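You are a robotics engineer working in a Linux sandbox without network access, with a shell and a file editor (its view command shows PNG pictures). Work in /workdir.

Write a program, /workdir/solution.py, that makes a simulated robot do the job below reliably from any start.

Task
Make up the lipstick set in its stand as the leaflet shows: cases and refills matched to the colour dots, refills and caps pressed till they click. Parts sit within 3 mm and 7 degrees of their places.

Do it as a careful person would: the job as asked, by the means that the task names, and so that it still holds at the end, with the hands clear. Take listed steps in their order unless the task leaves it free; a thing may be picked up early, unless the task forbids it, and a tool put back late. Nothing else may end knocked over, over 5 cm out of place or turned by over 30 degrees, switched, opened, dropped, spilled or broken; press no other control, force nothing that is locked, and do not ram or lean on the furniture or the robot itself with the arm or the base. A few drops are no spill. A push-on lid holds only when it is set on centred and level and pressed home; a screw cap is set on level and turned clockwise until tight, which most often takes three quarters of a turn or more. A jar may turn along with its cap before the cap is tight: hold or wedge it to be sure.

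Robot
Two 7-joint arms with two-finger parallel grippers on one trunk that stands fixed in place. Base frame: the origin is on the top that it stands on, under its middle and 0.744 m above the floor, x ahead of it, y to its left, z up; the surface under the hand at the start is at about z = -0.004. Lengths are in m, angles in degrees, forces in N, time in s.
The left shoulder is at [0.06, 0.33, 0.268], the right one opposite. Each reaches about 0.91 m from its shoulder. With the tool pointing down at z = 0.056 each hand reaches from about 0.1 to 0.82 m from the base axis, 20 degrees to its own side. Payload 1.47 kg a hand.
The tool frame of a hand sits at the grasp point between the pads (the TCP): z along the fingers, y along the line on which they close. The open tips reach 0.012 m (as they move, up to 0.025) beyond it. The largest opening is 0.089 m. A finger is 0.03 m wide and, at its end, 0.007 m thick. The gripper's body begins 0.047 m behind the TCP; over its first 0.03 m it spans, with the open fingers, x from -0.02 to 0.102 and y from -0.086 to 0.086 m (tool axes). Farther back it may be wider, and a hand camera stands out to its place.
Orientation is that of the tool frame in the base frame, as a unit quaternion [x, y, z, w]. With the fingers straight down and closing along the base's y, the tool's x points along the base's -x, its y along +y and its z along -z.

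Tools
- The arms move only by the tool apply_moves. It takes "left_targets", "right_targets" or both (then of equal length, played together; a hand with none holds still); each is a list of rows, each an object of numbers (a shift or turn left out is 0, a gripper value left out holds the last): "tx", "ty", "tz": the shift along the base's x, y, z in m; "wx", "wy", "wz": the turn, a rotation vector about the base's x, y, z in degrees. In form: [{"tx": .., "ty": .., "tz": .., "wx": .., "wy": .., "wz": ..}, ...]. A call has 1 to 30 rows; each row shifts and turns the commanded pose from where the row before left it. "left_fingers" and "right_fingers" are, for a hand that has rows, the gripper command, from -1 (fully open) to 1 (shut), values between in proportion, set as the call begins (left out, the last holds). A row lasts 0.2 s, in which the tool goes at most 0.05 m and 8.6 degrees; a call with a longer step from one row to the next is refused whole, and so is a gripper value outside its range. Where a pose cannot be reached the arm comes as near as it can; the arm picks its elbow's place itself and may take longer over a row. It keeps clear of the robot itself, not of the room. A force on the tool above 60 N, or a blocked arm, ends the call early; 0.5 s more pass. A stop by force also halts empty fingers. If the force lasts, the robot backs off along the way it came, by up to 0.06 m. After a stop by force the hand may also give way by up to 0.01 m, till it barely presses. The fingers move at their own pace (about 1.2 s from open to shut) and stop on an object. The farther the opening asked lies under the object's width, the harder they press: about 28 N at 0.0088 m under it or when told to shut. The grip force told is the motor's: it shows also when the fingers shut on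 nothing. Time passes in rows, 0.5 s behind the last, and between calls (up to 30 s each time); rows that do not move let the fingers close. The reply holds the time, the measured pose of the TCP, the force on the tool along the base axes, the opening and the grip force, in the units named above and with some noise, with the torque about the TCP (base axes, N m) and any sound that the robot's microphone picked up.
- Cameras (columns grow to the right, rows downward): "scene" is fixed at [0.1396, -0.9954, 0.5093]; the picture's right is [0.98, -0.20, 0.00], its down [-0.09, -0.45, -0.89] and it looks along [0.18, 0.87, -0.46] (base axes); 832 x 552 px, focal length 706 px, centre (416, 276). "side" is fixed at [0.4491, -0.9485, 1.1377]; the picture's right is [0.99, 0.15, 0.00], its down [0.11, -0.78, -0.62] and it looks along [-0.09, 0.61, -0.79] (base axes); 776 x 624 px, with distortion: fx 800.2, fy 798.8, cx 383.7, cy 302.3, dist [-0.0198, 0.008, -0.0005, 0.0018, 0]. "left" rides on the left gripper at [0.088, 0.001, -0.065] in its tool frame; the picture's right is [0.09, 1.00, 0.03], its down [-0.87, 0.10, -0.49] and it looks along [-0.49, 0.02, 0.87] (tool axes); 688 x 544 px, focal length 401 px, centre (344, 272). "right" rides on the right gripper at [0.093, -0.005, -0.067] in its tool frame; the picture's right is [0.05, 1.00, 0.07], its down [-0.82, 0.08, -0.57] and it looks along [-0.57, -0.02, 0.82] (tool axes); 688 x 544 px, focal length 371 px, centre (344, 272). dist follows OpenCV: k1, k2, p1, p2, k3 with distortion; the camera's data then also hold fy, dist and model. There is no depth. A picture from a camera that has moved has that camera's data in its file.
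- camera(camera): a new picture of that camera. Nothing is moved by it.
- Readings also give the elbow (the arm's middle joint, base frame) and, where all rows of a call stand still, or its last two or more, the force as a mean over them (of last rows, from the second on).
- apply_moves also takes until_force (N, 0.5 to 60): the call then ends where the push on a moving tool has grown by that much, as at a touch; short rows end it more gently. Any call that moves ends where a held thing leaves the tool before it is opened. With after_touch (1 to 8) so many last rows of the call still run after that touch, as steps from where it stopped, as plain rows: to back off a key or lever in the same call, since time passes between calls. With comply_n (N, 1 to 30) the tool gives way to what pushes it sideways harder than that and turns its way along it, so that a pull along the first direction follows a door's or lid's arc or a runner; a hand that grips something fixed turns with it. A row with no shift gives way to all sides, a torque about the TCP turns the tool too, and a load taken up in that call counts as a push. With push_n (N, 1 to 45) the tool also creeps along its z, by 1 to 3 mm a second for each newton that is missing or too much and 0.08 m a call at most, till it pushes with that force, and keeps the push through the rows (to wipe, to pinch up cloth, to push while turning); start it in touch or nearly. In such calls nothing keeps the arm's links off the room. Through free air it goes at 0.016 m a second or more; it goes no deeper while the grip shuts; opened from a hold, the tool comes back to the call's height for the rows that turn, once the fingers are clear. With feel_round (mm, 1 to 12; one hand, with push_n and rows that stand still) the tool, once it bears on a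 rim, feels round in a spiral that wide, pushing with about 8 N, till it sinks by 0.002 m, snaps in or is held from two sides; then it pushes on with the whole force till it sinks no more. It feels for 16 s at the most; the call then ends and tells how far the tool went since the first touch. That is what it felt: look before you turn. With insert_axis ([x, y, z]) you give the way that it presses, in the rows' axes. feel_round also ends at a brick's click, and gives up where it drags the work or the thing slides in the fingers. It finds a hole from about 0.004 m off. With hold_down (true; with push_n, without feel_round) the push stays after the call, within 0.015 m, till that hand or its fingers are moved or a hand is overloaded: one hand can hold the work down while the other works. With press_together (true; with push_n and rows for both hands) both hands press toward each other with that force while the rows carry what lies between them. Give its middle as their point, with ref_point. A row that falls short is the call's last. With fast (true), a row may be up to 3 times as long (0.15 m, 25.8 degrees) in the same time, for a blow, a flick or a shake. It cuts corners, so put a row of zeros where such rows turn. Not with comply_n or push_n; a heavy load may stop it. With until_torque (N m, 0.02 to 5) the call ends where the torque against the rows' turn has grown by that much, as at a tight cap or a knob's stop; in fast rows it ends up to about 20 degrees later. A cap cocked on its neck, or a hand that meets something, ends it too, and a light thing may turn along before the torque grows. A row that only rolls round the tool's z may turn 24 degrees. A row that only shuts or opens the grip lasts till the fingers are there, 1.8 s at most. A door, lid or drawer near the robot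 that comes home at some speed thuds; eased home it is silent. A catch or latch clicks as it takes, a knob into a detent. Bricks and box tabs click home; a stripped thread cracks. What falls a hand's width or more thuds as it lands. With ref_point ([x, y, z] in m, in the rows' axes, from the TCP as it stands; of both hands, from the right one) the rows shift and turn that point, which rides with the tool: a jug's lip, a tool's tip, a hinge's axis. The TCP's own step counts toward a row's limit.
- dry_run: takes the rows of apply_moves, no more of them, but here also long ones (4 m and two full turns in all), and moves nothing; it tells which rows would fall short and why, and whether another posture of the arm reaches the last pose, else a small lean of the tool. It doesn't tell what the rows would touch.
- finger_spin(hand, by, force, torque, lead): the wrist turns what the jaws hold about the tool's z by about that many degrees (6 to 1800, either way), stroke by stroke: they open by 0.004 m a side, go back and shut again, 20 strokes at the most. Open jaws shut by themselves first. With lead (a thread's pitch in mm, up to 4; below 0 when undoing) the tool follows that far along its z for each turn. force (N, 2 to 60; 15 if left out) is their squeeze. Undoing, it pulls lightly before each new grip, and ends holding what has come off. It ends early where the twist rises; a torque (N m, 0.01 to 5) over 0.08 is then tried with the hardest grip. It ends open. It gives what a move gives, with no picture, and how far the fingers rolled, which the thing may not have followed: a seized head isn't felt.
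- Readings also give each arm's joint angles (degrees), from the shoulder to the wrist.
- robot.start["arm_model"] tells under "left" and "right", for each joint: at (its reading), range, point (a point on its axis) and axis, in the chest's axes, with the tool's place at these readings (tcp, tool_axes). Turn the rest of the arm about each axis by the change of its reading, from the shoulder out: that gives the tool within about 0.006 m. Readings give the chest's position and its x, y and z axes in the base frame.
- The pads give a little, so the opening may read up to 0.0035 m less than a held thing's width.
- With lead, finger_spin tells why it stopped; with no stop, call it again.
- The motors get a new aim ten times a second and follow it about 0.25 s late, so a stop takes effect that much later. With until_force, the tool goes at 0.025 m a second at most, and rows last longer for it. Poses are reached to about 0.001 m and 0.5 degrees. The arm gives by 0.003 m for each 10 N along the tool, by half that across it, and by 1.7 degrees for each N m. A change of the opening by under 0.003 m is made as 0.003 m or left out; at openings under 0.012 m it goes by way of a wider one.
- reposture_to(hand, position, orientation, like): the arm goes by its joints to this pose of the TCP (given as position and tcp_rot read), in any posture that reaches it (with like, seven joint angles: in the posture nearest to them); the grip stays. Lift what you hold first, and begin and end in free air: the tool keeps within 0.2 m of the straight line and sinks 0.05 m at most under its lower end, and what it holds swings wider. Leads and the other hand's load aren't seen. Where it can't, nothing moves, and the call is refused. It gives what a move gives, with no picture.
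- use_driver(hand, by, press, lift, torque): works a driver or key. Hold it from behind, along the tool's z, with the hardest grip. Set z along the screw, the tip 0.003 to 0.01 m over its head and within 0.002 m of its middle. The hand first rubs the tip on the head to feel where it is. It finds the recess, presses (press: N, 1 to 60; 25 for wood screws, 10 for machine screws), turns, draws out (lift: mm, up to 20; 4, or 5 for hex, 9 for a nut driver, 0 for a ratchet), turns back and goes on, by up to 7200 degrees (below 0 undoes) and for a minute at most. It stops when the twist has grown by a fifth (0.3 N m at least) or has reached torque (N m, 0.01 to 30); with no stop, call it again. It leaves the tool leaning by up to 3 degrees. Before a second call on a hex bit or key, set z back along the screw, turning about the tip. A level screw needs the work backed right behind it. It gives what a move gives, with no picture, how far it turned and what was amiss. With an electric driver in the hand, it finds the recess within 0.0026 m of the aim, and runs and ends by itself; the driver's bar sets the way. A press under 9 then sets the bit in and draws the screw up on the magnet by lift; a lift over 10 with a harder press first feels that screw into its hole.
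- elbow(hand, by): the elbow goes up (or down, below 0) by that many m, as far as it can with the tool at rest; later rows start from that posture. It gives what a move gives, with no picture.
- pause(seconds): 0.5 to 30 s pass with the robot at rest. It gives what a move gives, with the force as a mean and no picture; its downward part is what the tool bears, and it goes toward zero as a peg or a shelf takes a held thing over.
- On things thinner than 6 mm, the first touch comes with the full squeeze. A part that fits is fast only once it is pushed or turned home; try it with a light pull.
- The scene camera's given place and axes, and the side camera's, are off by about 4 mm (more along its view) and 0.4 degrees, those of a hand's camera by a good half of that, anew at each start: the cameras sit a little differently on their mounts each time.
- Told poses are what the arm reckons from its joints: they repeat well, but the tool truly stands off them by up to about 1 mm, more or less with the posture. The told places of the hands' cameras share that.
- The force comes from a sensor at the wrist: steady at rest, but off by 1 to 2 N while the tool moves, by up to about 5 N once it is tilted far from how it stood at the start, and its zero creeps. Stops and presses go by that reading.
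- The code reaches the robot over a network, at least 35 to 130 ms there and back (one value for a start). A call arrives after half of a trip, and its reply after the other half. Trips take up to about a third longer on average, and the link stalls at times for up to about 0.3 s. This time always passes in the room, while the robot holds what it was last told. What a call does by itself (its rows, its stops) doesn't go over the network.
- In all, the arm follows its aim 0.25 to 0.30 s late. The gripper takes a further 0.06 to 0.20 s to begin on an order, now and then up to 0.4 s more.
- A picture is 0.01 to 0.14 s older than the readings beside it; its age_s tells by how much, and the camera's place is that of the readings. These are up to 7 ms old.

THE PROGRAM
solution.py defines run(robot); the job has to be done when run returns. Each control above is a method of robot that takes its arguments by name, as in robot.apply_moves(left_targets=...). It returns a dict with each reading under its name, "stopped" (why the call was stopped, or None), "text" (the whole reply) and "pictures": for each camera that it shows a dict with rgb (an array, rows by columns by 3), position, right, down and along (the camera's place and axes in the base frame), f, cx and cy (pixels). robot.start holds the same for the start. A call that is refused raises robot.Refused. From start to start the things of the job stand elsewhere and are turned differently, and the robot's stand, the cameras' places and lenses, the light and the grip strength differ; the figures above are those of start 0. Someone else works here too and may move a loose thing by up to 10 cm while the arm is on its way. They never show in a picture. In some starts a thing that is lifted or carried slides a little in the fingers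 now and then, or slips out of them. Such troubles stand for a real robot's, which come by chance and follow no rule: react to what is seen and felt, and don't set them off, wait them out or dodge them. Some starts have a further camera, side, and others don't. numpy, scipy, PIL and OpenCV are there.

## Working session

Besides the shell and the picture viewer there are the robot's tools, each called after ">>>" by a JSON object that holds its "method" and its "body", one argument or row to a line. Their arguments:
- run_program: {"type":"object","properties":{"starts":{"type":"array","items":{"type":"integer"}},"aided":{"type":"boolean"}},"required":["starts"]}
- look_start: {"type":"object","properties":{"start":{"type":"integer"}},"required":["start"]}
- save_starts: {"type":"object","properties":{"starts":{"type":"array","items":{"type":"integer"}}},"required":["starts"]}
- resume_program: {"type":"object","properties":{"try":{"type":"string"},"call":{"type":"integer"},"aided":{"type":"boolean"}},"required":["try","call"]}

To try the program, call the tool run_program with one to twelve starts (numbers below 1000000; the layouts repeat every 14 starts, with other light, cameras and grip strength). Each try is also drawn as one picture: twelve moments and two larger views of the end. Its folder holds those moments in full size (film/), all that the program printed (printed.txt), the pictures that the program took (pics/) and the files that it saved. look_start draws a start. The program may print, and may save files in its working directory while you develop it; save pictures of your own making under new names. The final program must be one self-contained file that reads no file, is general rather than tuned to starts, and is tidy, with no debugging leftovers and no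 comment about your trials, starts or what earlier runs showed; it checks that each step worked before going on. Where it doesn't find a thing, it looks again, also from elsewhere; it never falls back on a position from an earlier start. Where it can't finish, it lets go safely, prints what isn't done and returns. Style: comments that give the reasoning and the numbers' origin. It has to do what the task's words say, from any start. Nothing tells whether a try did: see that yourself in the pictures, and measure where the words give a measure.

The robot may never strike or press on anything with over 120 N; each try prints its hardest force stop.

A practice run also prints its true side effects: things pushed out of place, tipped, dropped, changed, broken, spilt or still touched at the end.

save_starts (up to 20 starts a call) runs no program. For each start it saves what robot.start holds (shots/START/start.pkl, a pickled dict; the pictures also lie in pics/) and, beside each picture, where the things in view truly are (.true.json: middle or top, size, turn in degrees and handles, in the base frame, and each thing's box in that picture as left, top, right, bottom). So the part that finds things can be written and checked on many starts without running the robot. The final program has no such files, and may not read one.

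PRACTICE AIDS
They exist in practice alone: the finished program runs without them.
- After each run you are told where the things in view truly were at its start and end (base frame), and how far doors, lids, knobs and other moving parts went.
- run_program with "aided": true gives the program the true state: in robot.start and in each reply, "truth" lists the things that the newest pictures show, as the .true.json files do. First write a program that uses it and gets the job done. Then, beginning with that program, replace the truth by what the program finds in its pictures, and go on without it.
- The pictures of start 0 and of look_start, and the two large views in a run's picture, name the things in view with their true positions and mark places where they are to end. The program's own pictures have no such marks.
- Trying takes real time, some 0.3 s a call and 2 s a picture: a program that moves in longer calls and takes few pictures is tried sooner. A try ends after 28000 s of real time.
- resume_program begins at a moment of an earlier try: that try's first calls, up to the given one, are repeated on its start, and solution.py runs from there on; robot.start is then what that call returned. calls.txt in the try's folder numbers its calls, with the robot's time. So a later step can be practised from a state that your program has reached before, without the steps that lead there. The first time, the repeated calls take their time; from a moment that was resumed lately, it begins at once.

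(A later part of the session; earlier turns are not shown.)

View /workdir/o.png

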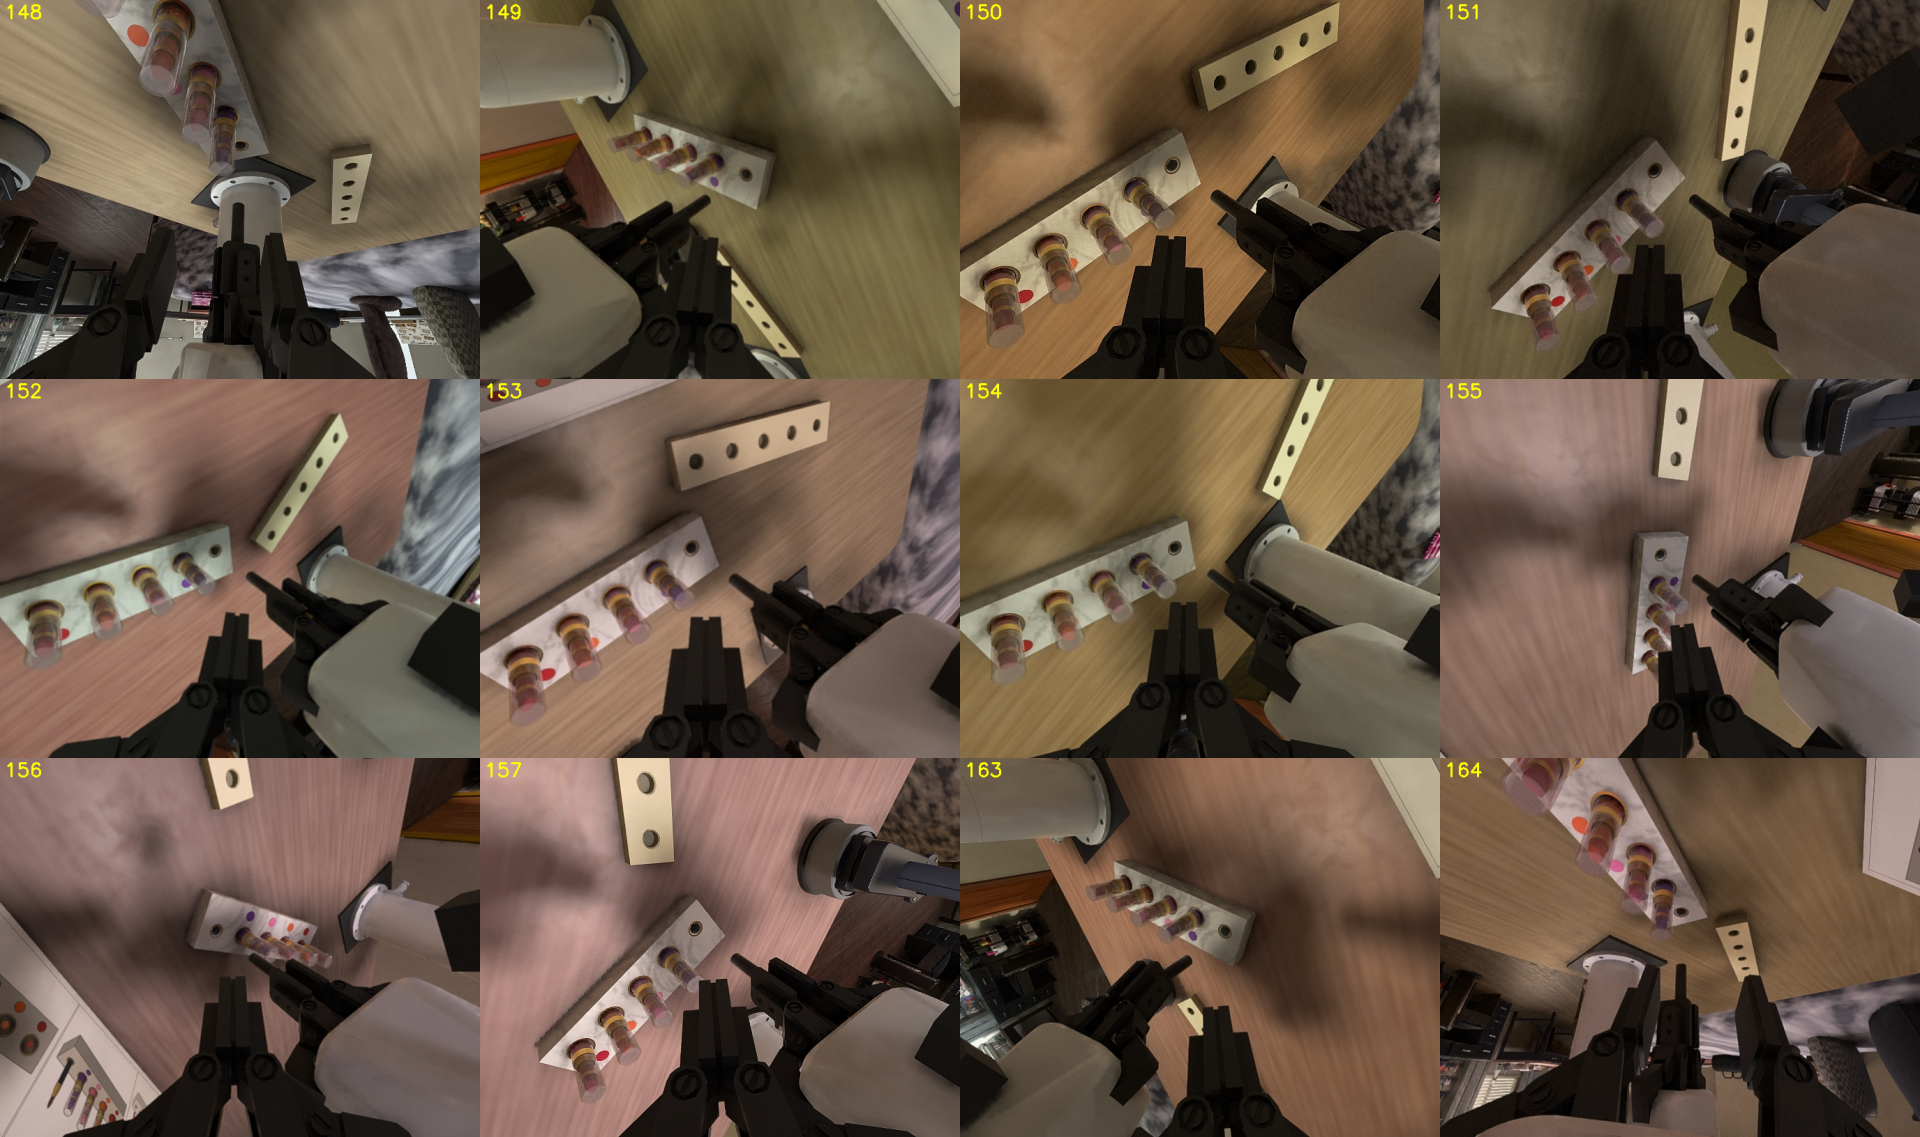

